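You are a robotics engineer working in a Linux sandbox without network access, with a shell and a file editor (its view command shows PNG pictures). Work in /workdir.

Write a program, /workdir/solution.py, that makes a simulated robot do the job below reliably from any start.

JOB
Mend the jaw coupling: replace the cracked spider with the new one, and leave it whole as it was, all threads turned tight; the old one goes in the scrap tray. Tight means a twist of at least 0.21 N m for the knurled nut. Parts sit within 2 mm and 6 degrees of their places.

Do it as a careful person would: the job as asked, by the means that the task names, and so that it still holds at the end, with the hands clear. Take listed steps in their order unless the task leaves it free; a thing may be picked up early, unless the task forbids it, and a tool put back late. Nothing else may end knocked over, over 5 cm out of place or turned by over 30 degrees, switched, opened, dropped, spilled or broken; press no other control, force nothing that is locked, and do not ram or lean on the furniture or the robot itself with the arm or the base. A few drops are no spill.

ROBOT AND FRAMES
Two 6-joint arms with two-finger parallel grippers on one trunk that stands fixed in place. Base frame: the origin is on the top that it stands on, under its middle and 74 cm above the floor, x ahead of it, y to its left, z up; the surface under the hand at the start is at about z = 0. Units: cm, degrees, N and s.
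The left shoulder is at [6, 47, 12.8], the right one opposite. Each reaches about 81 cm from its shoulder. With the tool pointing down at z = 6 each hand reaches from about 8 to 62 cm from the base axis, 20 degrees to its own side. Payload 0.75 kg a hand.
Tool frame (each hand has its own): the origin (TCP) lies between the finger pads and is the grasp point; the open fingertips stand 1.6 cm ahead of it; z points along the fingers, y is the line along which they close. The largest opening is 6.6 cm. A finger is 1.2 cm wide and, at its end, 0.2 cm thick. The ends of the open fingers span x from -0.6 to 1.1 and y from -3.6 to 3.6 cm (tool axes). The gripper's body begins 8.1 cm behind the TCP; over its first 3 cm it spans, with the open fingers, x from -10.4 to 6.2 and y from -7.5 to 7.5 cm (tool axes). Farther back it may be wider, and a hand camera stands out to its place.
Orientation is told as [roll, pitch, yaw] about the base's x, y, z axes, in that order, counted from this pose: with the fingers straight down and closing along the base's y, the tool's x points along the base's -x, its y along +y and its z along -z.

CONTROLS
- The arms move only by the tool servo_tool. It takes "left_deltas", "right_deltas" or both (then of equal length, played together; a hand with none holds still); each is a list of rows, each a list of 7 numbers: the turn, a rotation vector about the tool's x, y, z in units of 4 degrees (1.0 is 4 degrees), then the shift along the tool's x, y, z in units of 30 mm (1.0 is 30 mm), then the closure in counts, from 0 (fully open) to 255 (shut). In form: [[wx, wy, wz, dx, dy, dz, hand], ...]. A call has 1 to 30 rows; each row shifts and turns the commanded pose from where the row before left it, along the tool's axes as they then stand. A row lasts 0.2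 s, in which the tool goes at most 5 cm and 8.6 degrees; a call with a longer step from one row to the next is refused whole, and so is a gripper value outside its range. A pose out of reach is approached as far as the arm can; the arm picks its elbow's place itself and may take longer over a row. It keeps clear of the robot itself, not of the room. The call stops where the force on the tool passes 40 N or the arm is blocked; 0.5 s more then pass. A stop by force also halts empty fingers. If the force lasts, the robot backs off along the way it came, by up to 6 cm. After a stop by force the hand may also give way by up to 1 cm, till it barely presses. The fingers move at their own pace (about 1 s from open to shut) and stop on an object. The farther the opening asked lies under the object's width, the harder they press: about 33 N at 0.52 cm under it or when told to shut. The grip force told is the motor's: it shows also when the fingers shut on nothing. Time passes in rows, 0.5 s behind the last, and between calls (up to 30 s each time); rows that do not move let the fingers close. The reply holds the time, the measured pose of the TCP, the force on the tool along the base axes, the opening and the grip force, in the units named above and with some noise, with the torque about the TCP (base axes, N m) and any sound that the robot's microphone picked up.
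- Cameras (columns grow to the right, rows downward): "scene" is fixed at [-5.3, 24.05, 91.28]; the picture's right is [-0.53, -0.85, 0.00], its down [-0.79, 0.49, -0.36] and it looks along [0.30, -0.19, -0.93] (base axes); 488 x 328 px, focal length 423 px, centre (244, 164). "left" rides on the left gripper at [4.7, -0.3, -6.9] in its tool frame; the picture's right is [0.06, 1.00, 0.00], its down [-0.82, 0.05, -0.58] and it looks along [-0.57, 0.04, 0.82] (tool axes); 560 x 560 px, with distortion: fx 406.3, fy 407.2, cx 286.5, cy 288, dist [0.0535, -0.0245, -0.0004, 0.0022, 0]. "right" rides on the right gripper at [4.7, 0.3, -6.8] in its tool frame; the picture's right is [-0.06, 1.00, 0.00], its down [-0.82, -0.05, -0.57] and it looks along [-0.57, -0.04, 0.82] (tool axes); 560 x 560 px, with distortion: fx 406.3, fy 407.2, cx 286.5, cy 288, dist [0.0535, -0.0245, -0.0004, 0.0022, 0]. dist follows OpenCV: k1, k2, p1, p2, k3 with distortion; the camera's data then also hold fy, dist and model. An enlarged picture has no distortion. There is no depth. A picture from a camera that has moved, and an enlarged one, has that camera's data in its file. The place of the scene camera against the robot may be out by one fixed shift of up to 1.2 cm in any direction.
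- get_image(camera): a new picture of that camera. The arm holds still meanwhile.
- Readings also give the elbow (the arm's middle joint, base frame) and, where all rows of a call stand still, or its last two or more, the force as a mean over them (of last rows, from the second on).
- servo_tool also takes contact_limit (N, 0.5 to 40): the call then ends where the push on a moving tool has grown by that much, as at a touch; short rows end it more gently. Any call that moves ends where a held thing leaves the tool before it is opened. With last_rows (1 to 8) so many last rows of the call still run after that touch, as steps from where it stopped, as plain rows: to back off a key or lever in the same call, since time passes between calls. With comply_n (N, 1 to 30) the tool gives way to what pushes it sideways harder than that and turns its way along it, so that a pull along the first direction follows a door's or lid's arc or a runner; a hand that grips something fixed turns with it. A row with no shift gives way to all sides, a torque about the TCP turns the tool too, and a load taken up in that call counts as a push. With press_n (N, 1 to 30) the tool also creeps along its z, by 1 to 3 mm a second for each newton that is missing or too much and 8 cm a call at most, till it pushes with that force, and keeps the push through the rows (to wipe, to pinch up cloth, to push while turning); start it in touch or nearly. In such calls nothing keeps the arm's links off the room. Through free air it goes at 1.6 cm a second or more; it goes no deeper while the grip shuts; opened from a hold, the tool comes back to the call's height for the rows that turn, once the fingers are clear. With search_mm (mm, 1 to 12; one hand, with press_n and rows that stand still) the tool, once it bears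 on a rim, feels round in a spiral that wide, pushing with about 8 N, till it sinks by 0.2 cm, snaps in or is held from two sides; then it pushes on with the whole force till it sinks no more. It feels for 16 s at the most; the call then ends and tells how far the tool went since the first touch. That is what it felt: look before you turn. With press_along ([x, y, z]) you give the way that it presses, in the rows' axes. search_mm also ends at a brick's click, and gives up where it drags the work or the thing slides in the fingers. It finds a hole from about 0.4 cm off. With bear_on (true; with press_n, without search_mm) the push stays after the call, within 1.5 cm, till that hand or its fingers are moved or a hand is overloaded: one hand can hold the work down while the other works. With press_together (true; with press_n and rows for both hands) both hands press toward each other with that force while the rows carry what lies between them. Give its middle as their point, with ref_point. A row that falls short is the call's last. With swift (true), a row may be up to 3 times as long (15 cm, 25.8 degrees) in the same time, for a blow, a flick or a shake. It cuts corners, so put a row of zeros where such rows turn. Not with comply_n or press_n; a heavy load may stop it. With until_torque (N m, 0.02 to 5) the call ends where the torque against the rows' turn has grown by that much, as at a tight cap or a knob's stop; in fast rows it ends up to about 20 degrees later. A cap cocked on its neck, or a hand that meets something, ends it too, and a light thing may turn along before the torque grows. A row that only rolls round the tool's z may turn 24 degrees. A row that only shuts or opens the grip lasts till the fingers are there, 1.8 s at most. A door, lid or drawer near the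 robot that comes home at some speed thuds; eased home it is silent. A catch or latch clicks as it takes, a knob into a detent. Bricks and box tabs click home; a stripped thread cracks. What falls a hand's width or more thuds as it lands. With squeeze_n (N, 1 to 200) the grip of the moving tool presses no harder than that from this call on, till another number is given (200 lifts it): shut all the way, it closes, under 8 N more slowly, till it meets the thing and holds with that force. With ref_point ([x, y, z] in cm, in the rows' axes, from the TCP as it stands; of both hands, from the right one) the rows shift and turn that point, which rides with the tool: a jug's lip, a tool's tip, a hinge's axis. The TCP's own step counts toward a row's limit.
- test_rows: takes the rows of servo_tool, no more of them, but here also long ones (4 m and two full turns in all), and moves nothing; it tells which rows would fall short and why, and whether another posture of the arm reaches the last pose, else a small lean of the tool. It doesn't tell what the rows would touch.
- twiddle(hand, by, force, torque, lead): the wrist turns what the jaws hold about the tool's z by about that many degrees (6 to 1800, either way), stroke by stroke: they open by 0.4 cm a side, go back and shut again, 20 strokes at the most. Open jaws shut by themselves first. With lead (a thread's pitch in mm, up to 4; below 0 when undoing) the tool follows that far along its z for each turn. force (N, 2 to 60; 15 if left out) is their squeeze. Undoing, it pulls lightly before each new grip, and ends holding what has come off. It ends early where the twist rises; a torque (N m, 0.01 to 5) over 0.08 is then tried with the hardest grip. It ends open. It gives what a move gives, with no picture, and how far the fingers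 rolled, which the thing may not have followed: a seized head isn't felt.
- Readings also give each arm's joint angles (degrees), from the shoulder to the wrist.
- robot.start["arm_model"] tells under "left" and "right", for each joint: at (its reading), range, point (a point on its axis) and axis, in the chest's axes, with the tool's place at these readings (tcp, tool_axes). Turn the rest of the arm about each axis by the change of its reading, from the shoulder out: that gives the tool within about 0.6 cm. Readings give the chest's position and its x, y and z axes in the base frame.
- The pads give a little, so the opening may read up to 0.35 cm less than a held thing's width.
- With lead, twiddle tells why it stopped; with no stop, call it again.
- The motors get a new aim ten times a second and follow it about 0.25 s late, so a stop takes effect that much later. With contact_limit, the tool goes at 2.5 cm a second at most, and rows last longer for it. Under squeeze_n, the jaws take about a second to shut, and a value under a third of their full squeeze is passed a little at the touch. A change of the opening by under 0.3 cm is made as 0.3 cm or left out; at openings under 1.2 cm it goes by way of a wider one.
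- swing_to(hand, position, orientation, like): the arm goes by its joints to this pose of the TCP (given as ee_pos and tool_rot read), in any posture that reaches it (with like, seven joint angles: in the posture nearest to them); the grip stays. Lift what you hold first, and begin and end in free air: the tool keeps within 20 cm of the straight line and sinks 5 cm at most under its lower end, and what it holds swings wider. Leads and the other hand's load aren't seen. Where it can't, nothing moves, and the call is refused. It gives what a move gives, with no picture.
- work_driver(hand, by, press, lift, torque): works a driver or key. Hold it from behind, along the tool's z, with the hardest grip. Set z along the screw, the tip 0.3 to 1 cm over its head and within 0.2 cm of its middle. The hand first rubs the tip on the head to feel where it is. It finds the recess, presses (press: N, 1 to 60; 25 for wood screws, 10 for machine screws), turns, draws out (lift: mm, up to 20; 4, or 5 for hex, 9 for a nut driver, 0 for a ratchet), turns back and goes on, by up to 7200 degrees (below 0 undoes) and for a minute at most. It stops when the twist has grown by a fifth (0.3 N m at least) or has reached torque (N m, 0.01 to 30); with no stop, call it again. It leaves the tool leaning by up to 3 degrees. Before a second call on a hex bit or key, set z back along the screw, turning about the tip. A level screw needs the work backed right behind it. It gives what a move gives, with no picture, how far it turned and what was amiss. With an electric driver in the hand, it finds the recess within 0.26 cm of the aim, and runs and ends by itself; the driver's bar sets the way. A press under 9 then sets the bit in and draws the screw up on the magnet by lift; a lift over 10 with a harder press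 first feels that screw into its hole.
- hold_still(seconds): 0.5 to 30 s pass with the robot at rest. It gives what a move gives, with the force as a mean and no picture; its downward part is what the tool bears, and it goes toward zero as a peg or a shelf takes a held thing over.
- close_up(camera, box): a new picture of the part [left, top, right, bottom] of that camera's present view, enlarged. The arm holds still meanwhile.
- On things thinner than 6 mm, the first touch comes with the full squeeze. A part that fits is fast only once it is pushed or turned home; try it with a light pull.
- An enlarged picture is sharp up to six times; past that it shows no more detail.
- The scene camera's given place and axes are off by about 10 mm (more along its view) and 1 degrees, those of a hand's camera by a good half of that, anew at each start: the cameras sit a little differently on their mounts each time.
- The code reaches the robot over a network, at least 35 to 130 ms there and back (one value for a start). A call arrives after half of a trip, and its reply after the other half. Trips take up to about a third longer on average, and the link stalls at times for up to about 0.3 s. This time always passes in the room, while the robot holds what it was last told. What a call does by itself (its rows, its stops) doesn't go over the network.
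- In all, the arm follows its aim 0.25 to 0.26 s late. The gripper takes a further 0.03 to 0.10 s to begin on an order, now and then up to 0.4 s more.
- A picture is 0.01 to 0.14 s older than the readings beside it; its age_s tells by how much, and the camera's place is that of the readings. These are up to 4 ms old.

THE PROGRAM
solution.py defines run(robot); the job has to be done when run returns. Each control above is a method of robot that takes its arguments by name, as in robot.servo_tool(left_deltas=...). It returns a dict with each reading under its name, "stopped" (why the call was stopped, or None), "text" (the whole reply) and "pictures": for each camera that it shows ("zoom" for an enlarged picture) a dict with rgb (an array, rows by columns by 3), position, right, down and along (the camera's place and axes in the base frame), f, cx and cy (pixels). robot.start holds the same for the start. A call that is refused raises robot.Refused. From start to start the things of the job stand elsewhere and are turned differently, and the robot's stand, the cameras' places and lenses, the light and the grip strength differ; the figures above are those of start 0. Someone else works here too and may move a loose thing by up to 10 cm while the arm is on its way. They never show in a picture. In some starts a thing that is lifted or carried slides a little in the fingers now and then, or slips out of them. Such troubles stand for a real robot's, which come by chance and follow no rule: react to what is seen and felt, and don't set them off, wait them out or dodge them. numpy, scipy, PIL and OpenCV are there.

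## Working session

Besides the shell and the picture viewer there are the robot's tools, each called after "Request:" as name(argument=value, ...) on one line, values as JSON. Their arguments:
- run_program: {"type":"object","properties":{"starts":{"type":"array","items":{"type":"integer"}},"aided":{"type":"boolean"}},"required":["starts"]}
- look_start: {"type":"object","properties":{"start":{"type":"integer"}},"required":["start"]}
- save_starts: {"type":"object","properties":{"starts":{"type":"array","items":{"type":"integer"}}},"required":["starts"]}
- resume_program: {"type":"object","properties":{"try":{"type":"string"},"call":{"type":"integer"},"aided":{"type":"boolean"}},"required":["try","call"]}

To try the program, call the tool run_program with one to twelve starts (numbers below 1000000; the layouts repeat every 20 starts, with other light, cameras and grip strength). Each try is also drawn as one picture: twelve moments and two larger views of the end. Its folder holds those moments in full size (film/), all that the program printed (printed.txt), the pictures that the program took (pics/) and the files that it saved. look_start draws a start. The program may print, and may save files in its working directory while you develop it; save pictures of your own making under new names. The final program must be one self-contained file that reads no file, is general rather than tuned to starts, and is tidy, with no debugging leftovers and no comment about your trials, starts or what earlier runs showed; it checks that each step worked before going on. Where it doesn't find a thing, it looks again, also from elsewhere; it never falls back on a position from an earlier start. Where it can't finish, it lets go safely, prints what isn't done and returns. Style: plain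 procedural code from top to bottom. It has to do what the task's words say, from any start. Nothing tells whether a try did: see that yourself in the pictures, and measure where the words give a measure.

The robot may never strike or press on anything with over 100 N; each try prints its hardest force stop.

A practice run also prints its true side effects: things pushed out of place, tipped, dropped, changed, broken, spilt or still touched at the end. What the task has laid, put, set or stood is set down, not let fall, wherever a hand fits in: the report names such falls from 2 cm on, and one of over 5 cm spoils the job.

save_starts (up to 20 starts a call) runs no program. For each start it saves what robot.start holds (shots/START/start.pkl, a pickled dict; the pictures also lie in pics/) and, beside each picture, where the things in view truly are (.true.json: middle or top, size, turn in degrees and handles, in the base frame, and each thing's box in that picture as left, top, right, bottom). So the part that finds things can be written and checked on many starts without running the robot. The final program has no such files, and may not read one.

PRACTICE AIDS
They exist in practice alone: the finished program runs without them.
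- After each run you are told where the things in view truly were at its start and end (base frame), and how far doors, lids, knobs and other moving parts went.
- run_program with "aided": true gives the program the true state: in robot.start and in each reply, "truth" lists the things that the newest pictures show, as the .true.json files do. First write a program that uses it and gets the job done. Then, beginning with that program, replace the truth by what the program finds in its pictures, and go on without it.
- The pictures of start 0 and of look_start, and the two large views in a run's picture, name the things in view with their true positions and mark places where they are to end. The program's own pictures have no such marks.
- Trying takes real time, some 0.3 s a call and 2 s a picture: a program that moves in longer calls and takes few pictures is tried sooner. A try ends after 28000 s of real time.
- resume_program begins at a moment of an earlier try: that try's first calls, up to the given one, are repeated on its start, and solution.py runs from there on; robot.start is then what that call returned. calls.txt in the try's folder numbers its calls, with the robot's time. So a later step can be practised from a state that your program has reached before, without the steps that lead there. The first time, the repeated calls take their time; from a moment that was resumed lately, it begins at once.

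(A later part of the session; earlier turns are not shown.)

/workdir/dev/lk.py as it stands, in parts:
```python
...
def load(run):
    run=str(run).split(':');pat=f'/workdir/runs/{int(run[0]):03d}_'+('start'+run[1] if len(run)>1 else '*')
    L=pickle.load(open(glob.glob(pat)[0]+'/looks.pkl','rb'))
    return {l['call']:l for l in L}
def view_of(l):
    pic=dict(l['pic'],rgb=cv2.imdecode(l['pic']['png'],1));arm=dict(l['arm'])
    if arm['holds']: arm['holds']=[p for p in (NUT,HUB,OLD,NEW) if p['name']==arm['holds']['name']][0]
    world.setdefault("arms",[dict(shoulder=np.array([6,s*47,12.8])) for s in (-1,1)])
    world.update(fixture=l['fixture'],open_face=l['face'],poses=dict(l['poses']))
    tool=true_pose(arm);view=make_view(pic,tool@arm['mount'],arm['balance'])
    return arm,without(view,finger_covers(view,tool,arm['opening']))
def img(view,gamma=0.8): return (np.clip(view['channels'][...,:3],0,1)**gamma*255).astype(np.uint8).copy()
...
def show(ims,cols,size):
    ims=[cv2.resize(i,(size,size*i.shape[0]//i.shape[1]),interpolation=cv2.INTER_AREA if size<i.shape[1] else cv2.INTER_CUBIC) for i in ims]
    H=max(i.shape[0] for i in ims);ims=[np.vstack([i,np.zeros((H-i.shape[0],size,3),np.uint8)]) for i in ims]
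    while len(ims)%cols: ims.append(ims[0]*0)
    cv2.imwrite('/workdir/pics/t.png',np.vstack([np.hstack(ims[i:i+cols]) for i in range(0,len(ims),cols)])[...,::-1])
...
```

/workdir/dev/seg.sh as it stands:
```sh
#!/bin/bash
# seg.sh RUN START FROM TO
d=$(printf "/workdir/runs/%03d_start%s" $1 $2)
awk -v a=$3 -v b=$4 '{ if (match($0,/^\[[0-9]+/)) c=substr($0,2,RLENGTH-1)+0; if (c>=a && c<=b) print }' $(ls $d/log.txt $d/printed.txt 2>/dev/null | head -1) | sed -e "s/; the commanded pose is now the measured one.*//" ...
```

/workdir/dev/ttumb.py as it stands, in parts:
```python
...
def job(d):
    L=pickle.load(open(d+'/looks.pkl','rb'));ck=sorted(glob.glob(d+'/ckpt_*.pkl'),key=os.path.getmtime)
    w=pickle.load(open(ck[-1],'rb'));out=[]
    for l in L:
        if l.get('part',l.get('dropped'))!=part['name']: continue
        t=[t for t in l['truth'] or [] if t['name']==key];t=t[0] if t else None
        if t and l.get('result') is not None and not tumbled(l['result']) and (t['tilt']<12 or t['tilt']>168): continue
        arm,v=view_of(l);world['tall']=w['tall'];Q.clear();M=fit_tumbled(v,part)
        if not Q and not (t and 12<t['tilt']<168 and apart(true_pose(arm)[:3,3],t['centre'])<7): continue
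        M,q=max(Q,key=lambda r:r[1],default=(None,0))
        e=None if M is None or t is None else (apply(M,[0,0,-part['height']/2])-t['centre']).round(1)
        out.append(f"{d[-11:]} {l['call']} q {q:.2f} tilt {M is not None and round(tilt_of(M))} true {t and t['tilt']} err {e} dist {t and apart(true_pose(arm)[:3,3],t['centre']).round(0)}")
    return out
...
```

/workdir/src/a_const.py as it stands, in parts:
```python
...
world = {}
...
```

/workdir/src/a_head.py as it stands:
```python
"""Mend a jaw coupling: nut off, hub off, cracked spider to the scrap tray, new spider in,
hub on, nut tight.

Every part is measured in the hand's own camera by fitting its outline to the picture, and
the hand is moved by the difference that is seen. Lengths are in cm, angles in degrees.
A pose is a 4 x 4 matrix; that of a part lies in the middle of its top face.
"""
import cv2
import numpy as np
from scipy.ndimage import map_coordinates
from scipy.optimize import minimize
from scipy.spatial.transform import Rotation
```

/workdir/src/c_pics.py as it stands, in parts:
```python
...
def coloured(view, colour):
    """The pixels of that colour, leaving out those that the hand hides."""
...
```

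```bash
cd /workdir; dev/seg.sh 28 9 492 537 170 | grep -v fit_fixture; echo; dev/seg.sh 28 9 614 722 170 | grep -v "fit_fixture"; echo; dev/seg.sh 28 0 213 260 170 | grep -v "fit_fixture"; echo;  dev/seg.sh 28 10 489 536 170 | grep -v "fit_fixture"; echo;  dev/seg.sh 28 17 302 380 170 | grep -v "fit_fixture"
```

```text
[492 669s] DROP new spider {'name': 'new spider', 'centre': [5.0, -7.8, 0.8], 'size': [5.3, 5.6, 1.5], 'yaw': -138.0, 'tilt': 0, 'foot_top_z': [0.0, 1.5]}
[492 669s] hover_over new spider
[495 675s]  see_part -> new spider q 0.00/120 None TRUE [5.0, -7.8, 0.8] -138.0 0
[500 687s]  !! servo_tool None ["right hand out of reach, approached as far as the arm can: row 2 (row 2: the arm would meet the robot's body; short by 1.7 cm and 0.0 deg
[501 688s]  !! servo_tool None ["right hand out of reach, approached as far as the arm can: row 1 (row 1: the arm would meet the robot's body; short by 2.3 cm and 0.0 deg
[502 688s]  !! servo_tool None ["right hand out of reach, approached as far as the arm can: row 1 (row 1: the arm would meet the robot's body; short by 2.2 cm and 0.0 deg
[507 697s]  see_part -> new spider q 0.00/120 None TRUE [5.0, -7.8, 0.8] -138.0 0
[536 740s] >> FAILED new spider ([5.0, -7.8, 0.8], 0) the new spider is nowhere to be seen from call 492
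[536 740s] take_off CKPT
[536 740s]  hover_over upper hub

[614 828s] DROP upper hub {'name': 'upper coupling hub', 'centre': [24.4, -27.2, 2.7], 'size': [5.3, 5.3, 3.4], 'yaw': 132.0, 'tilt': 90, 'foot_top_z': [-1.1, 6.5]}
[614 828s] hover_over upper hub
[617 834s]  see_part -> upper hub q 0.37/82 None TRUE [24.4, -27.2, 2.7] 132.0 90
[623 845s]  match_shape -> [ 25.47 -25.66   2.67] yaw 133.7 tilt 90.0 toward 44 q 0.81 floor 0.0
[623 845s]  see_part -> upper hub q 0.49/108 [ 25.47 -25.66   2.67] yaw 133.7 tilt 90.0 TRUE [24.4, -27.2, 2.7] 132.0 90
[625 848s]  match_shape -> [ 25.44 -25.66   2.66] yaw 134.2 tilt 90.5 toward 44 q 0.84 floor 0.0
[625 848s]  see_part -> upper hub q 0.52/105 [ 25.44 -25.66   2.66] yaw 134.2 tilt 90.5 TRUE [24.4, -27.2, 2.7] 132.0 90
[625 848s] hover_over -> right yaw 44 lean -0
[625 848s] pick_up upper hub
[628 853s]  settle -> n=3 [ 0.08 -0.05  0.07] [ 1.  -0.8 -0.3]
[629 853s]  match_shape -> [ 25.52 -25.69   2.65] yaw 133.4 tilt 90.1 toward 43 q 0.79 floor 0.0
[629 853s]  see_part -> upper hub q 0.49/105 [ 25.52 -25.69   2.65] yaw 133.4 tilt 90.1 TRUE [24.4, -27.2, 2.7] 132.0 90
[630 856s]  settle -> n=1 [0.07 0.05 0.03] [ 0.2 -0.3 -0.2]
[635 860s]  climb -> True n=5 to [ 24.89 -26.29   3.65] at [ 24.8  -26.38   3.53]
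[638 863s]  settle -> n=3 [-0.04 -0.02 -0.06] [ 0.5 -0.3 -0.3]
[641 867s] pick_up -> opening 5.24
[641 867s] free_spot -> [ 17. -18.   0.]
[641 867s] set_down [ 17. -18.   0.]
[645 874s]  settle -> n=1 [ 0.13 -0.05  0.  ] [-0.7  0.6 -0.5]
[650 878s]  climb -> True n=5 to [ 17.79 -19.05   5.09] at [ 17.7  -18.86   4.95] part [ 16.91 -17.81   4.75] yaw -147.7 tilt 44.1
[655 882s]  climb -> False n=5 to [ 17.79 -19.05   3.59] at [ 17.54 -18.67   4.06] part [ 16.74 -17.62   3.89] yaw -147.9 tilt 42.9
[655 882s]  let_go [ 16.74 -17.62   3.89] yaw -147.9 tilt 42.9 lean 47
[656 884s]   settle -> n=0 [0.   0.01 0.  ] [-0. -0.  0.]
[660 888s]   climb -> True n=4 to [ 17.54 -18.67   6.06] at [ 17.56 -18.85   6.01]
[661 888s] let_go 
[663 890s] hover_over upper hub
[666 894s]  match_shape -> [ 15.94 -17.66   3.56] yaw -157.1 tilt 65.2 toward 137 q 0.52 floor 0.0
[666 894s]  see_part -> upper hub q 0.45/108 None TRUE [16.9, -18.7, 2.4] -114.0 55
[672 906s]  match_shape -> [ 15.86 -17.67   3.62] yaw -159.9 tilt 65.2 toward 136 q 0.52 floor 0.0
[672 906s]  see_part -> upper hub q 0.41/108 None TRUE [16.9, -18.7, 2.4] -114.0 55
[674 912s]  see_part -> upper hub q 0.00/40 None TRUE [16.9, -18.7, 2.4] -114.0 55
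[679 920s]  see_part -> upper hub q 0.36/68 None TRUE [16.9, -18.7, 2.4] -114.0 55
[687 932s]  match_shape -> [ 16.37 -17.26   3.68] yaw -156.5 tilt 66.6 toward 144 q 0.46 floor 0.0
[687 932s]  see_part -> upper hub q 0.42/108 None TRUE [16.9, -18.7, 2.4] -114.0 55
[703 958s]  match_shape -> [ 15.78 -17.75   3.52] yaw -157.9 tilt 64.2 toward 134 q 0.57 floor 0.0
[703 958s]  see_part -> upper hub q 0.54/108 None TRUE [16.9, -18.7, 2.4] -114.0 55
[711 972s]  match_shape -> [ 15.89 -17.66   3.52] yaw -156.4 tilt 64.5 toward 136 q 0.54 floor 0.0
[711 972s]  see_part -> upper hub q 0.43/108 None TRUE [16.9, -18.7, 2.4] -114.0 55
[720 989s] >> FAILED upper hub ([24.4, -27.2, 2.7], 90) the upper hub is nowhere to be seen from call 614
[720 989s] end; cpu 48

[213 291s] DROP nut {'name': 'knurled nut', 'centre': [46.0, 27.6, 1.5], 'size': [2.9, 2.9, 1.2], 'yaw': 62.0, 'tilt': 90, 'foot_top_z': [0.0, 2.9]}
[213 291s] hover_over nut
[216 296s]  see_part -> nut q 0.53/124 None TRUE [46.0, 27.6, 1.5] 62.0 90
[222 306s]  see_part -> nut q 0.22/68 None TRUE [46.0, 27.6, 1.5] 62.0 90
[238 329s]  see_part -> nut q 0.48/68 None TRUE [46.0, 27.6, 1.5] 62.0 90
[256 359s]  see_part -> nut q 0.51/68 None TRUE [46.0, 27.6, 1.5] 62.0 90
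[259 365s] >> FAILED nut ([46.0, 27.6, 1.5], 90) the nut is nowhere to be seen from call 213
[259 365s] hover_over new spider

[489 658s] DROP upper hub {'name': 'upper coupling hub', 'centre': [-3.9, -8.2, 1.7], 'size': [5.3, 5.3, 3.4], 'yaw': 27.0, 'tilt': 180, 'foot_top_z': [0.0, 3.5]}
[489 658s] hover_over upper hub
[492 664s]  match_shape -> [ 5.83 -5.74  3.16] yaw -171.3 tilt 73.0 toward -93 q -0.04 floor 0.0
[492 664s]  see_part -> upper hub q 0.00/66 None 
[498 675s]  see_part -> upper hub q 0.40/96 None 
[514 702s]  match_shape -> [12.03 34.82  4.26] yaw -178.9 tilt 44.7 toward 92 q 0.52 floor 0.0
[514 702s]  match_shape -> [31.69 24.23  2.23] yaw -142.1 tilt 123.2 toward 7 q 0.30 floor 0.0
[514 702s]  see_part -> upper hub q 0.71/106 None 
[518 711s]  match_shape -> [32.46  7.03  3.27] yaw 72.5 tilt 65.7 toward -2 q 0.09 floor 0.0
[518 711s]  see_part -> upper hub q 0.38/108 None 
[535 740s] >> FAILED upper hub ([-3.9, -8.2, 1.7], 180) the upper hub is nowhere to be seen from call 489
[535 740s] end; cpu 31

[302 426s] DROP nut {'name': 'knurled nut', 'centre': [-3.3, -11.8, 1.5], 'size': [2.9, 2.9, 1.2], 'yaw': 20.0, 'tilt': 90, 'foot_top_z': [-0.4, 3.4]}
[302 426s] hover_over nut
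[305 432s]  see_part -> nut q 0.26/152 None TRUE [-3.3, -11.8, 1.5] 20.0 90
[311 445s]  match_shape -> [ -3.31 -13.27   1.47] yaw -22.9 tilt 89.8 toward -72 q 0.96 floor 0.0
[311 445s]  see_part -> nut q 0.61/161 [ -3.31 -13.27   1.47] yaw -22.9 tilt 89.8 TRUE [-3.3, -11.8, 1.5] 20.0 90
[312 449s]  !! servo_tool None ["right hand out of reach, approached as far as the arm can: row 6 (row 6: the arm would meet the robot's body; short by 0.1 cm and 4.0 deg
[313 449s]  see_part -> nut q 0.72/37 [ -3.4  -12.95   1.46] yaw 72.7 tilt 90.4 TRUE [-3.3, -11.8, 1.5] 20.0 90
[313 449s] hover_over -> right yaw -261 lean -0
[313 449s] pick_up nut
[314 451s]  !! servo_tool None ["right hand out of reach, approached as far as the arm can: row 1 (row 1: the arm would meet the robot's body; short by 1.1 cm and 2.0 deg
[315 451s]  !! servo_tool None ["right hand out of reach, approached as far as the arm can: row 1 (row 1: the arm would meet the robot's body; short by 0.9 cm and 2.0 deg
[316 452s]  !! servo_tool None ["right hand out of reach, approached as far as the arm can: row 1 (row 1: the arm would meet the robot's body; short by 1.0 cm and 2.0 deg
[316 452s] mishap the right arm was stopped on its way
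[316 452s] let_go 
[318 455s] hover_over nut
[321 457s]  see_part -> nut q 0.66/37 [ -2.69 -12.48   1.5 ] yaw -64.9 tilt 88.2 TRUE [-3.3, -11.8, 1.5] 20.0 90
[321 457s] hover_over -> right yaw -252 lean 30
[321 457s] pick_up nut
[323 461s]  settle -> n=2 [-0.16 -0.1   0.1 ] [-0.   0.1  0. ]
[324 461s]  match_shape -> [ -3.42 -11.3    1.84] yaw 165.5 tilt 62.0 toward 127 q 0.74 floor 0.0
[324 461s]  see_part -> nut q 0.59/144 [ -2.78 -12.15   1.28] yaw 165.5 tilt 118.0 TRUE [-3.3, -11.8, 1.5] 20.0 90
[324 461s] mishap the nut is no longer where it was
[324 461s] let_go 
[326 466s] hover_over nut
[330 473s]  match_shape -> [ -3.48 -11.36   1.64] yaw -163.7 tilt 89.7 toward 107 q 1.17 floor 0.0
[330 473s]  see_part -> nut q 1.00/74 [ -3.12 -12.5    1.63] yaw -163.7 tilt 90.3 TRUE [-3.3, -11.8, 1.5] 20.0 90
[332 480s]  !! servo_tool None ["right hand out of reach, approached as far as the arm can: row 17 (row 17: the arm would meet the robot's body; short by 0.1 cm and 4.0 d
[333 481s]  !! servo_tool None ["right hand out of reach, approached as far as the arm can: row 1 (row 1: the arm would meet the robot's body; short by 0.1 cm and 7.0 deg
[334 482s]  !! servo_tool None ["right hand out of reach, approached as far as the arm can: row 1 (row 1: the arm would meet the robot's body; short by 0.2 cm and 7.0 deg
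[340 494s]  match_shape -> [ -3.64 -12.11   1.46] yaw -169.5 tilt 89.7 toward 107 q 0.98 floor 0.0
[340 494s]  see_part -> nut q 0.66/161 [ -3.64 -12.11   1.46] yaw -169.5 tilt 89.7 TRUE [-3.3, -11.8, 1.5] 20.0 90
[341 498s]  !! servo_tool None ["right hand out of reach, approached as far as the arm can: row 5 (row 5: the arm would meet the robot's body; short by 0.5 cm and 6.0 deg
[342 499s]  !! servo_tool None ["right hand out of reach, approached as far as the arm can: row 1 (row 1: the arm would meet the robot's body; short by 0.6 cm and 5.0 deg
[343 500s]  !! servo_tool None ["right hand out of reach, approached as far as the arm can: row 1 (row 1: the arm would meet the robot's body; short by 0.5 cm and 5.0 deg
[344 501s]  !! servo_tool None ["right hand out of reach, approached as far as the arm can: row 1 (row 1: the arm would meet the robot's body; short by 1.1 cm and 0.0 deg
[349 511s]  match_shape -> [31.64  0.36 12.7 ] yaw -14.9 tilt 18.8 toward 2 q 0.20 floor 11.1
[349 511s]  see_part -> nut q 0.60/133 None TRUE [-3.3, -11.8, 1.5] 20.0 90
[378 560s] >> FAILED nut ([-3.3, -11.8, 1.5], 90)  M Mthe nut is nowhere to be seen from call 302
[378 560s] hover_over new spider
```

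```bash
cd /workdir; cat > /tmp/a.py <<'E'
exec(open('/workdir/dev/lk.py').read().split("if __name__")[0])
import os
L=load('28:9');world.update(pickle.load(open(sorted(glob.glob('/workdir/runs/028_start9/ckpt_*.pkl'),key=lambda f:int(f.split('_')[-1][:-4]))[-1],'rb')))
ims=[]
for c in (666,672,703):
    arm,v=view_of(L[c]);im=img(v);ims.append(im.copy());m=coloured(v,'steel');im[m>0]=(255,0,255);ims.append(im)
show(ims,6,250)
E
python /tmp/a.py; sed -i 's/key=os.path.getmtime/key=lambda f:int(f.split("_")[-1][:-4])/' dev/*.py; cat dev/ttumb.py
```

```text
exec(open('/workdir/dev/lk.py').read().split("if __name__")[0])
import os
from multiprocessing import Pool
name=sys.argv[1];part={'nut':NUT,'new':NEW,'hub':HUB}[name];key={'nut':'knurled nut','new':'new spider','hub':'upper coupling hub'}[name]
_m=match_shape;Q=[]
def match_shape(*a):
    r=_m(*a);Q.append(r);return r
def job(d):
    L=pickle.load(open(d+'/looks.pkl','rb'));ck=sorted(glob.glob(d+'/ckpt_*.pkl'),key=lambda f:int(f.split("_")[-1][:-4]))
    w=pickle.load(open(ck[-1],'rb'));out=[]
    for l in L:
        if l.get('part',l.get('dropped'))!=part['name']: continue
        t=[t for t in l['truth'] or [] if t['name']==key];t=t[0] if t else None
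        if t and l.get('result') is not None and not tumbled(l['result']) and (t['tilt']<12 or t['tilt']>168): continue
        arm,v=view_of(l);world['tall']=w['tall'];Q.clear();M=fit_tumbled(v,part)
        if not Q and not (t and 12<t['tilt']<168 and apart(true_pose(arm)[:3,3],t['centre'])<7): continue
        M,q=max(Q,key=lambda r:r[1],default=(None,0))
        e=None if M is None or t is None else (apply(M,[0,0,-part['height']/2])-t['centre']).round(1)
        out.append(f"{d[-11:]} {l['call']} q {q:.2f} tilt {M is not None and round(tilt_of(M))} true {t and t['tilt']} err {e} dist {t and apart(true_pose(arm)[:3,3],t['centre']).round(0)}")
    return out
for o in Pool(8).map(job,[d for r in sys.argv[2:] for d in sorted(glob.glob(f'/workdir/runs/{int(r):03d}_*'))]):
    for s in o: print(s)Traceback (most recent call last):
  File "/tmp/a.py", line 3, in <module>
    L=load('28:9');world.update(pickle.load(open(sorted(glob.glob('/workdir/runs/028_start9/ckpt_*.pkl'),key=lambda f:int(f.split('_')[-1][:-4]))[-1],'rb')))
  File "<string>", line 8, in load
FileNotFoundError: [Errno 2] No such file or directory: '/workdir/runs/028_start9/looks.pkl'
```

View /workdir/pics/t.png

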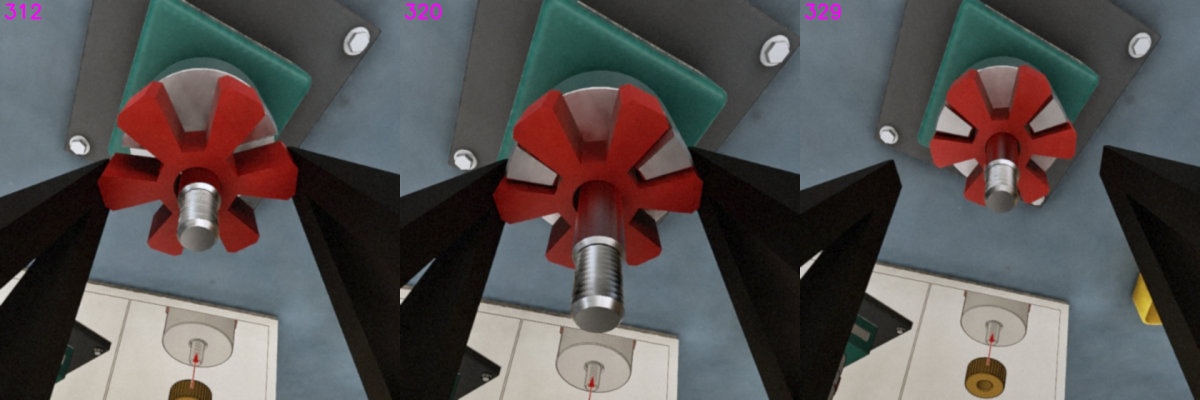

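```bash
cd /workdir; ls; wc -l src/*.py; cat build.sh; ls runs | tail -5; df -h . | tail -1
```

```text
build.sh
dev
pics
runs
shots
solution.py
src
start0
   66 src/a_const.py
   13 src/a_head.py
   65 src/b_geom.py
  327 src/c_pics.py
  239 src/d_motion.py
  342 src/e_look.py
  598 src/f_task.py
 1650 total
#!/bin/bash
# build.sh [final | dev [experiment.py]]
cd /workdir
cat src/a_head.py src/a_const.py src/b_geom.py src/c_pics.py src/d_motion.py src/e_look.py src/f_task.py > solution.py
if [ "$1" != final ]; then cat dev/hooks.py >> solution.py; [ -n "$2" ] && cat $2 >> solution.py; fi
python -c "import ast;ast.parse(open('solution.py').read())" && wc -l solution.py
028_start4
028_start5
028_start6
028_start7
028_start9
/dev/vda        252G  4.2G   77G   6% /
```

```bash
cd /workdir; cat src/a_head.py src/a_const.py src/b_geom.py src/c_pics.py
```

```text
"""Mend a jaw coupling: nut off, hub off, cracked spider to the scrap tray, new spider in,
hub on, nut tight.

Every part is measured in the hand's own camera by fitting its outline to the picture, and
the hand is moved by the difference that is seen. Lengths are in cm, angles in degrees.
A pose is a 4 x 4 matrix; that of a part lies in the middle of its top face.
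"""
import cv2
import numpy as np
from scipy.ndimage import map_coordinates
from scipy.optimize import minimize
from scipy.spatial.transform import Rotation

# Mixes of red, green, blue and warmth that show an edge, and ranges of hue, saturation and value.
BRIGHT = np.array([1, 1, 1, 0]) / 3
GREENISH = np.array([-1.0, 1.0, 0.0, 0.0])
REDDISH = np.array([1.0, -1.0, 0.0, 0.0])
ORANGE = np.array([1.0, 0.0, -1.0, 0.0])
WARMTH = np.array([0.0, 0.0, 0.0, 1.0])
COLOURS = {
    "table": ((188, 224), (0.1, 0.45), (0.25, 0.85)),
    "white": ((0, 360), (0.0, 0.24), (0.58, 9.0)),
    "steel": ((0, 360), (0.0, 0.14), (0.2, 9.0)),
    "green": ((150, 186), (0.42, 1.0), (0.1, 0.7)),
    "yellow": ((34, 56), (0.5, 1.0), (0.25, 9.0)),
    "brass": ((31, 62), (0.35, 1.0), (0.12, 9.0)),
    "brown": ((14, 34), (0.45, 1.0), (0.08, 0.55)),
    "red": ((-14, 13), (0.45, 1.0), (0.15, 9.0)),
    "dark": ((0, 360), (0.0, 1.0), (0.0, 0.25)),
}

# The fixture, from the middle of its foot, and the scrap tray.
PLATE_HALF, PLATE_TOP = 6.57, 0.8
BLOCK_HALF, BLOCK_TOP = 3.6, 4.29
LOWER_FACE, JAW_TOP, STUD_TOP = 7.4, 8.7, 12.6
SPIDER_SEAT, HUB_SEAT, NUT_SEAT = 8.9, 11.1, 12.3
THREAD_LENGTH = 0.7
TIGHT, TIGHTEN_TO = 0.21, 0.33
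TRAY_HALF, TRAY_RIM, TRAY_FLOOR = (7.5, 6.0), 3.0, 0.4

# The parts. bore is how far the hole reaches down, grip how far under the top the pads take hold.
# A spider is soft, so it is squeezed only lightly (N).
SPIDER_LEG = [(1.15, -0.32, 0), (2.62, -0.62, 0), (2.82, -0.46, 0), (2.82, 0.46, 0), (2.62, 0.62, 0), (1.15, 0.32, 0)]
HUB_JAW = [(1.25, -0.3, 0), (2.62, -0.62, 0), (2.62, 0.62, 0), (1.25, 0.3, 0)]
NUT = dict(name="nut", colour="brass", mix=ORANGE, radius=1.44, hole=0.5, height=1.2, bore=1.2,
           legs=0, grip=0.3, squeeze=200, seat=NUT_SEAT, rests_on=HUB_SEAT)
HUB = dict(name="upper hub", colour="steel", mix=BRIGHT, radius=2.67, hole=0.69, height=3.45, bore=2.15,
           legs=0, grip=1.0, squeeze=200, seat=HUB_SEAT, rests_on=SPIDER_SEAT)
OLD = dict(name="cracked spider", colour="brown", mix=ORANGE, radius=2.82, hole=0.68, height=1.5, bore=1.5,
           legs=6, grip=0.55, squeeze=7, seat=SPIDER_SEAT, rests_on=LOWER_FACE)
NEW = dict(OLD, name="new spider", colour="red", mix=REDDISH)

# The tip, inner and outer edge of a shut finger as its camera sees them, in the tool's frame.
FINGER_EDGES = [((0.72, 0, 1.606), (-0.03, 0, 1.606)),
                ((-0.362, 0.055, 1.0), (-2.397, 0.62, -4.5)),
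                ((0.957, 0.462, 1.0), (1.441, 1.574, -1.5))]
# The room that the open hand takes up, as boxes in the tool's frame (middle, half size).
HAND_BOXES = np.array([[(-2.1, 0, -16.1), (8.3, 7.5, 8.0)], [(5.5, 0, -6.3), (2.5, 3.0, 1.8)],
                       [(-0.45, 0, -4.8), (1.95, 6.5, 3.3)], [(0, 0, -0.75), (1.4, 4.9, 0.75)],
                       [(0.25, 0, 0.8), (0.85, 4.0, 0.8)]])
WIDE_OPEN = 6.6
LEAN_LIMITS = (-40, 45)
ARM_LENGTH, WRIST_REACH, WRIST_TO_TOOL = 60.6, 59.6, 20.0
DOWN = np.diag([-1.0, 1.0, -1.0, 1.0])

# The table top, cell by cell, and the height of the tallest things on it.
TALL = 28.0
CELLS = np.stack(np.meshgrid(np.arange(0.0, 65), np.arange(-48.0, 49), [0.0], indexing="ij"), -1)[:, :, 0]

world = {}


class Mishap(Exception):
    """A step went wrong and can be tried again."""


class Unfinished(Exception):
    """The job cannot be finished."""


# ---------------------------------------------------------------- poses

def frame(R=np.eye(3), p=(0, 0, 0)):
    M = np.eye(4)
    M[:3, :3], M[:3, 3] = R, p
    return M


def shift(x=0.0, y=0.0, z=0.0):
    return frame(p=(x, y, z))


def turn(axis, angle):
    return frame(Rotation.from_euler(axis, angle, degrees=True).as_matrix())


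def inverse(M):
    return frame(M[:3, :3].T, -M[:3, :3].T @ M[:3, 3])


def apply(M, points):
    return np.asarray(points, float) @ M[:3, :3].T + M[:3, 3]


def difference(A, B):
    """The turn (radians) and shift that lead from pose A to pose B, along the base axes."""
    return np.r_[Rotation.from_matrix(B[:3, :3] @ A[:3, :3].T).as_rotvec(), B[:3, 3] - A[:3, 3]]


def displaced(M, change):
    return frame(Rotation.from_rotvec(change[:3]).as_matrix() @ M[:3, :3], M[:3, 3] + change[3:])


def angle_between(A, B):
    return np.degrees(np.linalg.norm(difference(A, B)[:3]))


def heading(vector):
    return np.degrees(np.arctan2(vector[1], vector[0]))


def wrap(angle, period=360.0):
    return (angle + period / 2) % period - period / 2


def tilt_of(M):
    return np.degrees(np.arccos(np.clip(M[2, 2], -1, 1)))


def tumbled(M):
    return tilt_of(M) > 12


def turned_over(part, M):
    return M @ shift(z=-part["bore"]) @ turn("x", 180)


def upright(M):
    return shift(*M[:3, 3]) @ turn("z", heading(M[:3, 0]))


def apart(a, b):
    return np.linalg.norm(np.asarray(a)[..., :2] - np.asarray(b)[..., :2], axis=-1)


# ---------------------------------------------------------------- pictures

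def camera_pose(picture):
    u, _, vt = np.linalg.svd(np.column_stack([picture["right"], picture["down"], picture["along"]]))
    return frame(u @ vt, picture["position"])


def colour_balance(picture):
    """Gains that give the table top its usual colour."""
    rgb = cv2.GaussianBlur(picture["rgb"].astype(np.float32) / 255, (0, 0), 2)
    hue, sat, val = cv2.split(cv2.cvtColor(rgb, cv2.COLOR_RGB2HSV))
    table = (hue > 170) & (hue < 230) & (sat > 0.06) & (sat < 0.5) & (val > 0.2)
    if table.mean() < 0.03:
        return np.ones(3, np.float32)
    return np.float32([0.39, 0.455, 0.5]) / np.median(rgb[table], axis=0)


def make_view(picture, camera, balance):
    rgb = cv2.GaussianBlur(picture["rgb"].astype(np.float32) / 255, (0, 0), 0.7) * balance
    lens = np.array([[picture["f"], 0, picture["cx"] - 0.5],
                     [0, picture.get("fy", picture["f"]), picture["cy"] - 0.5], [0, 0, 1]])
    warmth = np.clip((rgb[..., 0] - rgb[..., 2]) / (rgb.sum(2) + 0.05), -0.1, 0.25)
    return dict(channels=np.dstack([rgb, warmth]), hsv=cv2.cvtColor(rgb, cv2.COLOR_RGB2HSV), camera=camera,
                lens=lens, dist=np.array(picture.get("dist", np.zeros(5)), float),
                blind=np.zeros(rgb.shape[:2], np.uint8))


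def project(view, points):
    P = apply(inverse(view["camera"]), np.atleast_2d(points))
    x, y = np.clip(P[:, :2] / np.maximum(P[:, 2:], 0.1), -5, 5).T
    k1, k2, p1, p2, k3 = view["dist"]
    r2 = np.minimum(x * x + y * y, 1.2)
    scale = 1 + r2 * (k1 + r2 * (k2 + r2 * k3))
    bent = np.column_stack([x * scale + 2 * p1 * x * y + p2 * (r2 + 2 * x * x),
                            y * scale + p1 * (r2 + 2 * y * y) + 2 * p2 * x * y])
    return bent * np.diag(view["lens"])[:2] + view["lens"][:2, 2]


def on_level(view, pixel, z):
    """Where the line of sight through a pixel meets the level z."""
    xy = cv2.undistortPoints(np.array([[pixel]], float), view["lens"], view["dist"])[0, 0]
    ray, eye = view["camera"][:3, :3] @ np.r_[xy, 1], view["camera"][:3, 3]
    return eye + ray * (z - eye[2]) / min(ray[2], -0.05)


def sample(image, pixels, outside=0):
    return map_coordinates(image, [pixels[..., 1], pixels[..., 0]], order=0, cval=outside)


def coloured(view, colour):
    """The pixels of that colour, leaving out those that the hand hides."""
    hue_range, sat_range, val_range = COLOURS[colour]
    hue, sat, val = cv2.split(view["hsv"])
    return ((((hue - hue_range[0]) % 360 <= hue_range[1] - hue_range[0]) & (view["blind"] == 0)
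             & (sat >= sat_range[0]) & (sat <= sat_range[1])
             & (val >= val_range[0]) & (val <= val_range[1]))).astype(np.uint8)


def share(view, colour, points):
    """What share of those points that are in sight has that colour."""
    pixels = project(view, points)
    in_sight = sample(view["blind"], pixels, outside=1) == 0
    return sample(coloured(view, colour), pixels)[in_sight].sum() / max(in_sight.sum(), 0.2 * len(pixels))


def ring(radius, z=0.0, count=48):
    angle = np.linspace(0, 2 * np.pi, count, endpoint=False)
    return np.column_stack([radius * np.cos(angle), radius * np.sin(angle), np.full(count, z)])


def box_points(half_x, half_y, z, spacing=0.8):
    xs, ys = [np.linspace(-half, half, int(2 * half / spacing) + 2) for half in (half_x, half_y)]
    return np.array([(x, y, z) for x in xs for y in ys])


def cover(view, points):
    """The polygon that a convex body with those corners takes up in the picture."""
    return cv2.convexHull(project(view, points).round().astype(np.int32))


def silhouette(view, M, radius, height):
    return cover(view, apply(M, np.vstack([ring(radius), ring(radius, -height)])))


def without(view, outlines):
    """The same view, blind inside those outlines."""
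    blind = np.zeros_like(view["blind"])
    for outline in outlines:
        cv2.fillPoly(blind, [outline], 1)
    return dict(view, blind=view["blind"] | cv2.dilate(blind, np.ones((9, 9), np.uint8)))


def finger_covers(view, tool, opening):
    """The polygons that the two fingers take up in their own camera's picture."""
    covers = []
    for side in (1, -1):
        tip, inner, outer = [project(view, apply(tool, (np.array(edge) + [0, opening / 2, 0]) * [1, side, 1]))
                             for edge in FINGER_EDGES]
        corners = [tip[0] + 0.25 * (tip[0] - tip[1]), tip[1] + 0.2 * (tip[1] - tip[0]),
                   inner[0] + 3 * (inner[1] - inner[0]), [280 + side * 900, 1000],
                   outer[0] + 5 * (outer[1] - outer[0]), outer[0]]
        covers.append(np.round(corners).astype(np.int32))
    return covers


# ---------------------------------------------------------------- outlines
# An outline is an array with one row for each point: the point, its tangent, its outward
# normal, and the mix of the channels that is higher inside than outside.

def arc(radius, z, mix, count=60, centre=(0, 0)):
    out = ring(1, 0, count)
    return np.hstack([out * radius + [centre[0], centre[1], z], np.cross([0, 0, 1], out), out,
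                      np.tile(mix, (count, 1))])


def line(a, b, out, mix, count):
    a, b = np.array(a, float), np.array(b, float)
    along = np.linspace(0, 1, 2 * count + 1)[1::2, None]
    return np.hstack([a + along * (b - a), np.tile(np.r_[(b - a) / np.linalg.norm(b - a), out, mix], (count, 1))])


def facing(outline, eye):
    return ((eye - outline[:, :3]) * outline[:, 6:9]).sum(1) > 0


def behind(outline, eye, radius, low, high, norm=2):
    """The points that an upright cylinder (or, by the maximum norm, a block) hides from the eye."""
    part = (np.linspace(low, high, 10)[:, None] - eye[2]) / (outline[:, 2] - eye[2])
    passing = eye[:2] + part[..., None] * (outline[:, :2] - eye[:2])
    return ((part < 0.99) & (np.linalg.norm(passing, norm, axis=2) < radius)).any(0)


def finger_outline(opening):
    pieces = []
    for side in (1, -1):
        for (a, b), out, count in zip(FINGER_EDGES, ([0, -side, 0], [0, -side, 0], [1, 0, 0]), (6, 30, 20)):
            ends = (np.array([a, b]) + [0, opening / 2, 0]) * [1, side, 1]
            pieces.append(line(*ends, out, -BRIGHT, count))
    return np.vstack(pieces)


def fixture_outline(eye, face):
    """Plate, bolts and motor block, and the rim of the hub face that lies open at that height."""
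    plate, block = [], []
    for out in ring(1, 0, 4):
        along = np.cross([0, 0, 1], out)
        plate.append(arc(0.59, 1.06, BRIGHT, 16, 5.63 * (out + along)))
        if eye @ out < PLATE_HALF:
            middle = PLATE_HALF * out + [0, 0, PLATE_TOP]
            plate.append(line(middle - 6 * along, middle + 6 * along, out, -BRIGHT, 24))
        z, mix, count = (BLOCK_TOP, GREENISH, 20) if eye @ out < BLOCK_HALF else (PLATE_TOP, -WARMTH, 8)
        middle = BLOCK_HALF * out + [0, 0, z]
        block.append(line(middle - 3 * along, middle + 3 * along, out, mix, count))
    plate = np.vstack(plate)
    outline = np.vstack([plate[~behind(plate, eye, BLOCK_HALF + 0.15, 1.2, BLOCK_TOP, np.inf)]] + block)
    outline = outline[~behind(outline, eye, 2.95, BLOCK_TOP, face + 1.5)]
    if face in (LOWER_FACE, HUB_SEAT):
        outline = np.vstack([outline, arc(HUB["radius"], face, BRIGHT)])
    return outline[~behind(outline, eye, 1.5 if face == HUB_SEAT else 0.7, face + 0.1, 13.0)]


def nut_silhouette(eye):
    """The far rim of the top and the near rim of the foot; its top may mirror light or dark."""
    outline = arc(NUT["radius"] + 0.03, -0.04, WARMTH, 90)
    outline[facing(outline, eye), 2] = 0.05 - NUT["height"]
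    return outline


def part_outline(eye, part, squash=1.0):
    """The top face's rim and its hole; of a spider, which may be squashed along its x, the edges
    that stand out against the ground."""
    if not part["legs"]:
        return np.vstack([arc(part["radius"], 0, part["mix"], 90), arc(part["hole"], 0, -part["mix"], 20)])
    corners, pieces = np.vstack([apply(turn("z", 60 * leg), SPIDER_LEG) for leg in range(6)]), []
    for a, b in zip(corners, np.roll(corners, -1, axis=0)):
        length = np.linalg.norm(b - a)
        if length > 0.4:
            pieces.append(line(a, b, np.cross(b - a, [0, 0, 1]) / length, part["mix"], int(7 * length)))
    rim = np.vstack(pieces)
    near = facing(rim, eye)
    foot = rim[near & (np.hypot(rim[:, 0], rim[:, 1]) > part["radius"] - 0.1)]
    foot[:, 2] = -part["height"]
    outline = np.vstack([rim[~near], foot])
    outline[:, 0] *= squash
    return outline


def drum_outline(eye, part):
    """The edges of the round body of nut or hub, as they show from any side."""
    radius, pieces = part["radius"], []
    for z, open_to_eye in ((0, eye[2] > 0), (-part["bore"], eye[2] < -part["bore"])):
        rim = arc(radius, z, BRIGHT)
        pieces += [rim, arc(part["hole"], z, BRIGHT, 20)] if open_to_eye else [rim[facing(rim, eye)]]
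    grazing = np.degrees(np.arccos(radius / max(np.hypot(eye[0], eye[1]), radius)))
    for side in (1, -1):
        out = turn("z", heading(eye) + side * grazing)[:3, 0]
        pieces.append(line(radius * out, radius * out - [0, 0, part["bore"]], out, BRIGHT, 10))
    return np.vstack(pieces)


def convex_pieces(part):
    """The corners of the prisms that a part is made of."""
    def prism(corners, top, foot):
        return np.vstack([np.add(corners, [0, 0, -top]), np.add(corners, [0, 0, -foot])])

    pieces = [prism(ring(1.15 if part["legs"] else part["radius"], 0, 16), 0, part["bore"])]
    pieces += [prism(apply(turn("z", 60 * leg), SPIDER_LEG), 0, part["height"]) for leg in range(part["legs"])]
    if part is HUB:
        pieces += [prism(apply(turn("z", angle), HUB_JAW), part["bore"], part["height"]) for angle in (0, 120, 240)]
    return pieces


def lowest(part, M):
    return apply(M, np.vstack(convex_pieces(part)))[:, 2].min()


def grounded(view, M, corners, level):
    """The pose, slid along the line of sight till the lowest of its corners is on that level."""
    points = apply(M, corners)
    ray = points.mean(0) - view["camera"][:3, 3]
    return shift(*(ray * (level - points[:, 2].min()) / ray[2])) @ M


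# ---------------------------------------------------------------- fitting outlines to pictures

def find_edges(view, points, reach, either_way):
    """For outline points in the base frame: the edge pixel near each, the direction across it,
    whether it is in sight and whether an edge was found."""
    pixels = project(view, points[:, :3])
    along = project(view, points[:, :3] + 0.01 * points[:, 3:6]) - pixels
    out = project(view, points[:, :3] + 0.01 * points[:, 6:9]) - pixels
    across = along[:, ::-1] * [1, -1] / (np.linalg.norm(along, axis=1)[:, None] + 1e-9)
    across *= np.where((across * out).sum(1) < 0, -1, 1)[:, None]
    steps = np.arange(-reach - 1.5, reach + 1.6, 0.5)
    scan = (pixels[:, None] + steps[:, None] * across[:, None]).astype(np.float32)
    profile = cv2.remap(view["channels"], scan, None, cv2.INTER_LINEAR, borderMode=cv2.BORDER_REPLICATE)
    profile = (profile * points[:, None, 9:]).sum(2)
    fall = (profile[:, :-4] - profile[:, 4:]) * (sample(view["blind"], scan[:, 2:-2], outside=1) == 0)
    fall = np.abs(fall) if either_way else fall
    row, best = np.arange(len(points)), fall[:, 1:-1].argmax(1) + 1
    before, peak, after = fall[row, best - 1], fall[row, best], fall[row, best + 1]
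    offset = steps[2 + best] + np.clip(0.25 * (before - after) / np.minimum(before - 2 * peak + after, -1e-9), -0.5, 0.5)
    in_sight = sample(view["blind"], pixels, outside=1) == 0
    found = in_sight & (peak > 0.016) & (peak >= before) & (peak >= after)
    return pixels + offset[:, None] * across, across, in_sight, found


def fit(sightings, start, doubt, reaches, pivot=(0, 0, 0), either_way=False):
    """Refine a pose so that outlines lie on the edges of their pictures.

    sightings: pairs of a view and a function that gives the outline as seen from an eye.
    doubt: how far the start may be off in tilt, turn and place.
    either_way: edges count too where the outside is higher than the inside.
    Gives the pose and the share of the outline that lies on edges."""
    M = start @ shift(*pivot)
    prior, spread = M, np.r_[np.radians([doubt[0], doubt[0], doubt[1]]), [doubt[2]] * 3]
    for reach in reaches:
        matches, in_sight = [], 0
        for view, outline_from in sightings:
            outline = outline_from(apply(inverse(M), view["camera"][:3, 3]) + pivot)
            local = outline[:, :3] - pivot
            placed = np.hstack([apply(M, local), outline[:, 3:6] @ M[:3, :3].T,
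                                outline[:, 6:9] @ M[:3, :3].T, outline[:, 9:]])
            edges, across, seen, found = find_edges(view, placed, reach, either_way)
            matches.append((view, local[found], edges[found], across[found]))
            in_sight += seen.sum()

        def misses(pose):
            return np.concatenate([((project(view, apply(pose, local)) - edges) * across).sum(1)
                                   for view, local, edges, across in matches])

        miss = misses(M)
        if len(miss) < 20:
            return start, 0.0
        slope = np.column_stack([(misses(displaced(M, 1e-4 * e)) - miss) / 1e-4 for e in np.eye(6)])
        change, drift, noise = np.zeros(6), difference(prior, M), 0.5 + 0.35 * reach
        for width in (1.5, 0.8, 0.5, 0.35, 0.35):
            weight = 1 / (1 + ((miss + slope @ change) / (width * reach)) ** 2) ** 2 / noise ** 2
            change = -np.linalg.solve(slope.T * weight @ slope + np.diag(spread ** -2.0),
                                      slope.T * weight @ miss + drift / spread ** 2)
        M = displaced(M, change)
    return M @ shift(*-np.array(pivot, float)), (np.abs(misses(M)) < 1.2).sum() / max(in_sight, 40)


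def match_shape(view, part, place, floor):
    """The pose, tilted in any way, in which a part about on that floor best covers the patch of its
    colour that is seen toward a place. Metal mirrors other colours, so its edges are fitted too.
    Gives the pose and how well it matches."""
    pieces, size = convex_pieces(part), 2 * part["radius"]
    corners, cuts = np.vstack(pieces), np.cumsum([len(piece) for piece in pieces])[:-1]
    window = silhouette(view, shift(place[0], place[1], floor + size), part["radius"] + 1.0, size)
    left, top, width, height = np.clip(cv2.boundingRect(window), -600, 700)
    pixels = np.stack(np.meshgrid(np.arange(width) + left, np.arange(height) + top), -1)
    in_sight = 1 - sample(view["blind"], pixels, outside=1)
    _, labels = cv2.connectedComponents(cv2.morphologyEx(sample(coloured(view, part["colour"]), pixels),
                                                         cv2.MORPH_CLOSE, np.ones((5, 5), np.uint8)))
    patch = np.uint8(labels == 1 + np.bincount(labels.ravel(), minlength=2)[1:].argmax())

    def pose(values):
        turned = Rotation.from_euler("ZYZ", values[3:], degrees=True).as_matrix()
        M = frame(turned, place + [values[0], values[1], 0]) @ shift(z=part["height"] / 2)
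        return grounded(view, M, corners, floor + abs(values[2]))

    def mismatch(values):
        drawn = np.zeros_like(patch)
        for piece in np.split(np.int32(8 * (project(view, apply(pose(values), corners)) - [left, top])), cuts):
            cv2.fillConvexPoly(drawn, cv2.convexHull(piece), 1, shift=3)
        either = max(np.count_nonzero(drawn & in_sight | patch), 0.8 * np.count_nonzero(drawn), 1)
        return 1 - np.count_nonzero(drawn & patch) / either + 0.04 * abs(values[2])

    def refine(values, tries):
        simplex = values + np.vstack([np.zeros(6), np.diag([0.3, 0.3, 0.4, 15, 12, 12])])
        return minimize(mismatch, values, method="Nelder-Mead", options=dict(initial_simplex=simplex, maxfev=tries))

    matches = []
    tilts, spins = ((20, 55, 90, 160), (0, 40, 80)) if part is HUB else ((20, 50, 90), (0, 30))
    for tilt in tilts:
        rough = [refine(np.array([0.0, 0, 0, toward, tilt, spin]), 40) for toward in range(0, 360, 45) for spin in spins]
        for result in sorted(rough, key=lambda result: result.fun)[:3]:
            result = refine(result.x, 250)
            M, quality = pose(result.x), 0.45
            if not part["legs"]:
                M, quality = fit([(view, lambda eye: drum_outline(eye, part))], M, (15, 15, 0.6),
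                                 (14, 14, 8, 8, 4, 3, 2), (0, 0, -part["bore"] / 2), either_way=True)
            matches.append((grounded(view, M, corners, floor + abs(result.x[2])), 0.72 - result.fun + 0.5 * quality))
    return max(matches, key=lambda match: match[1])
```

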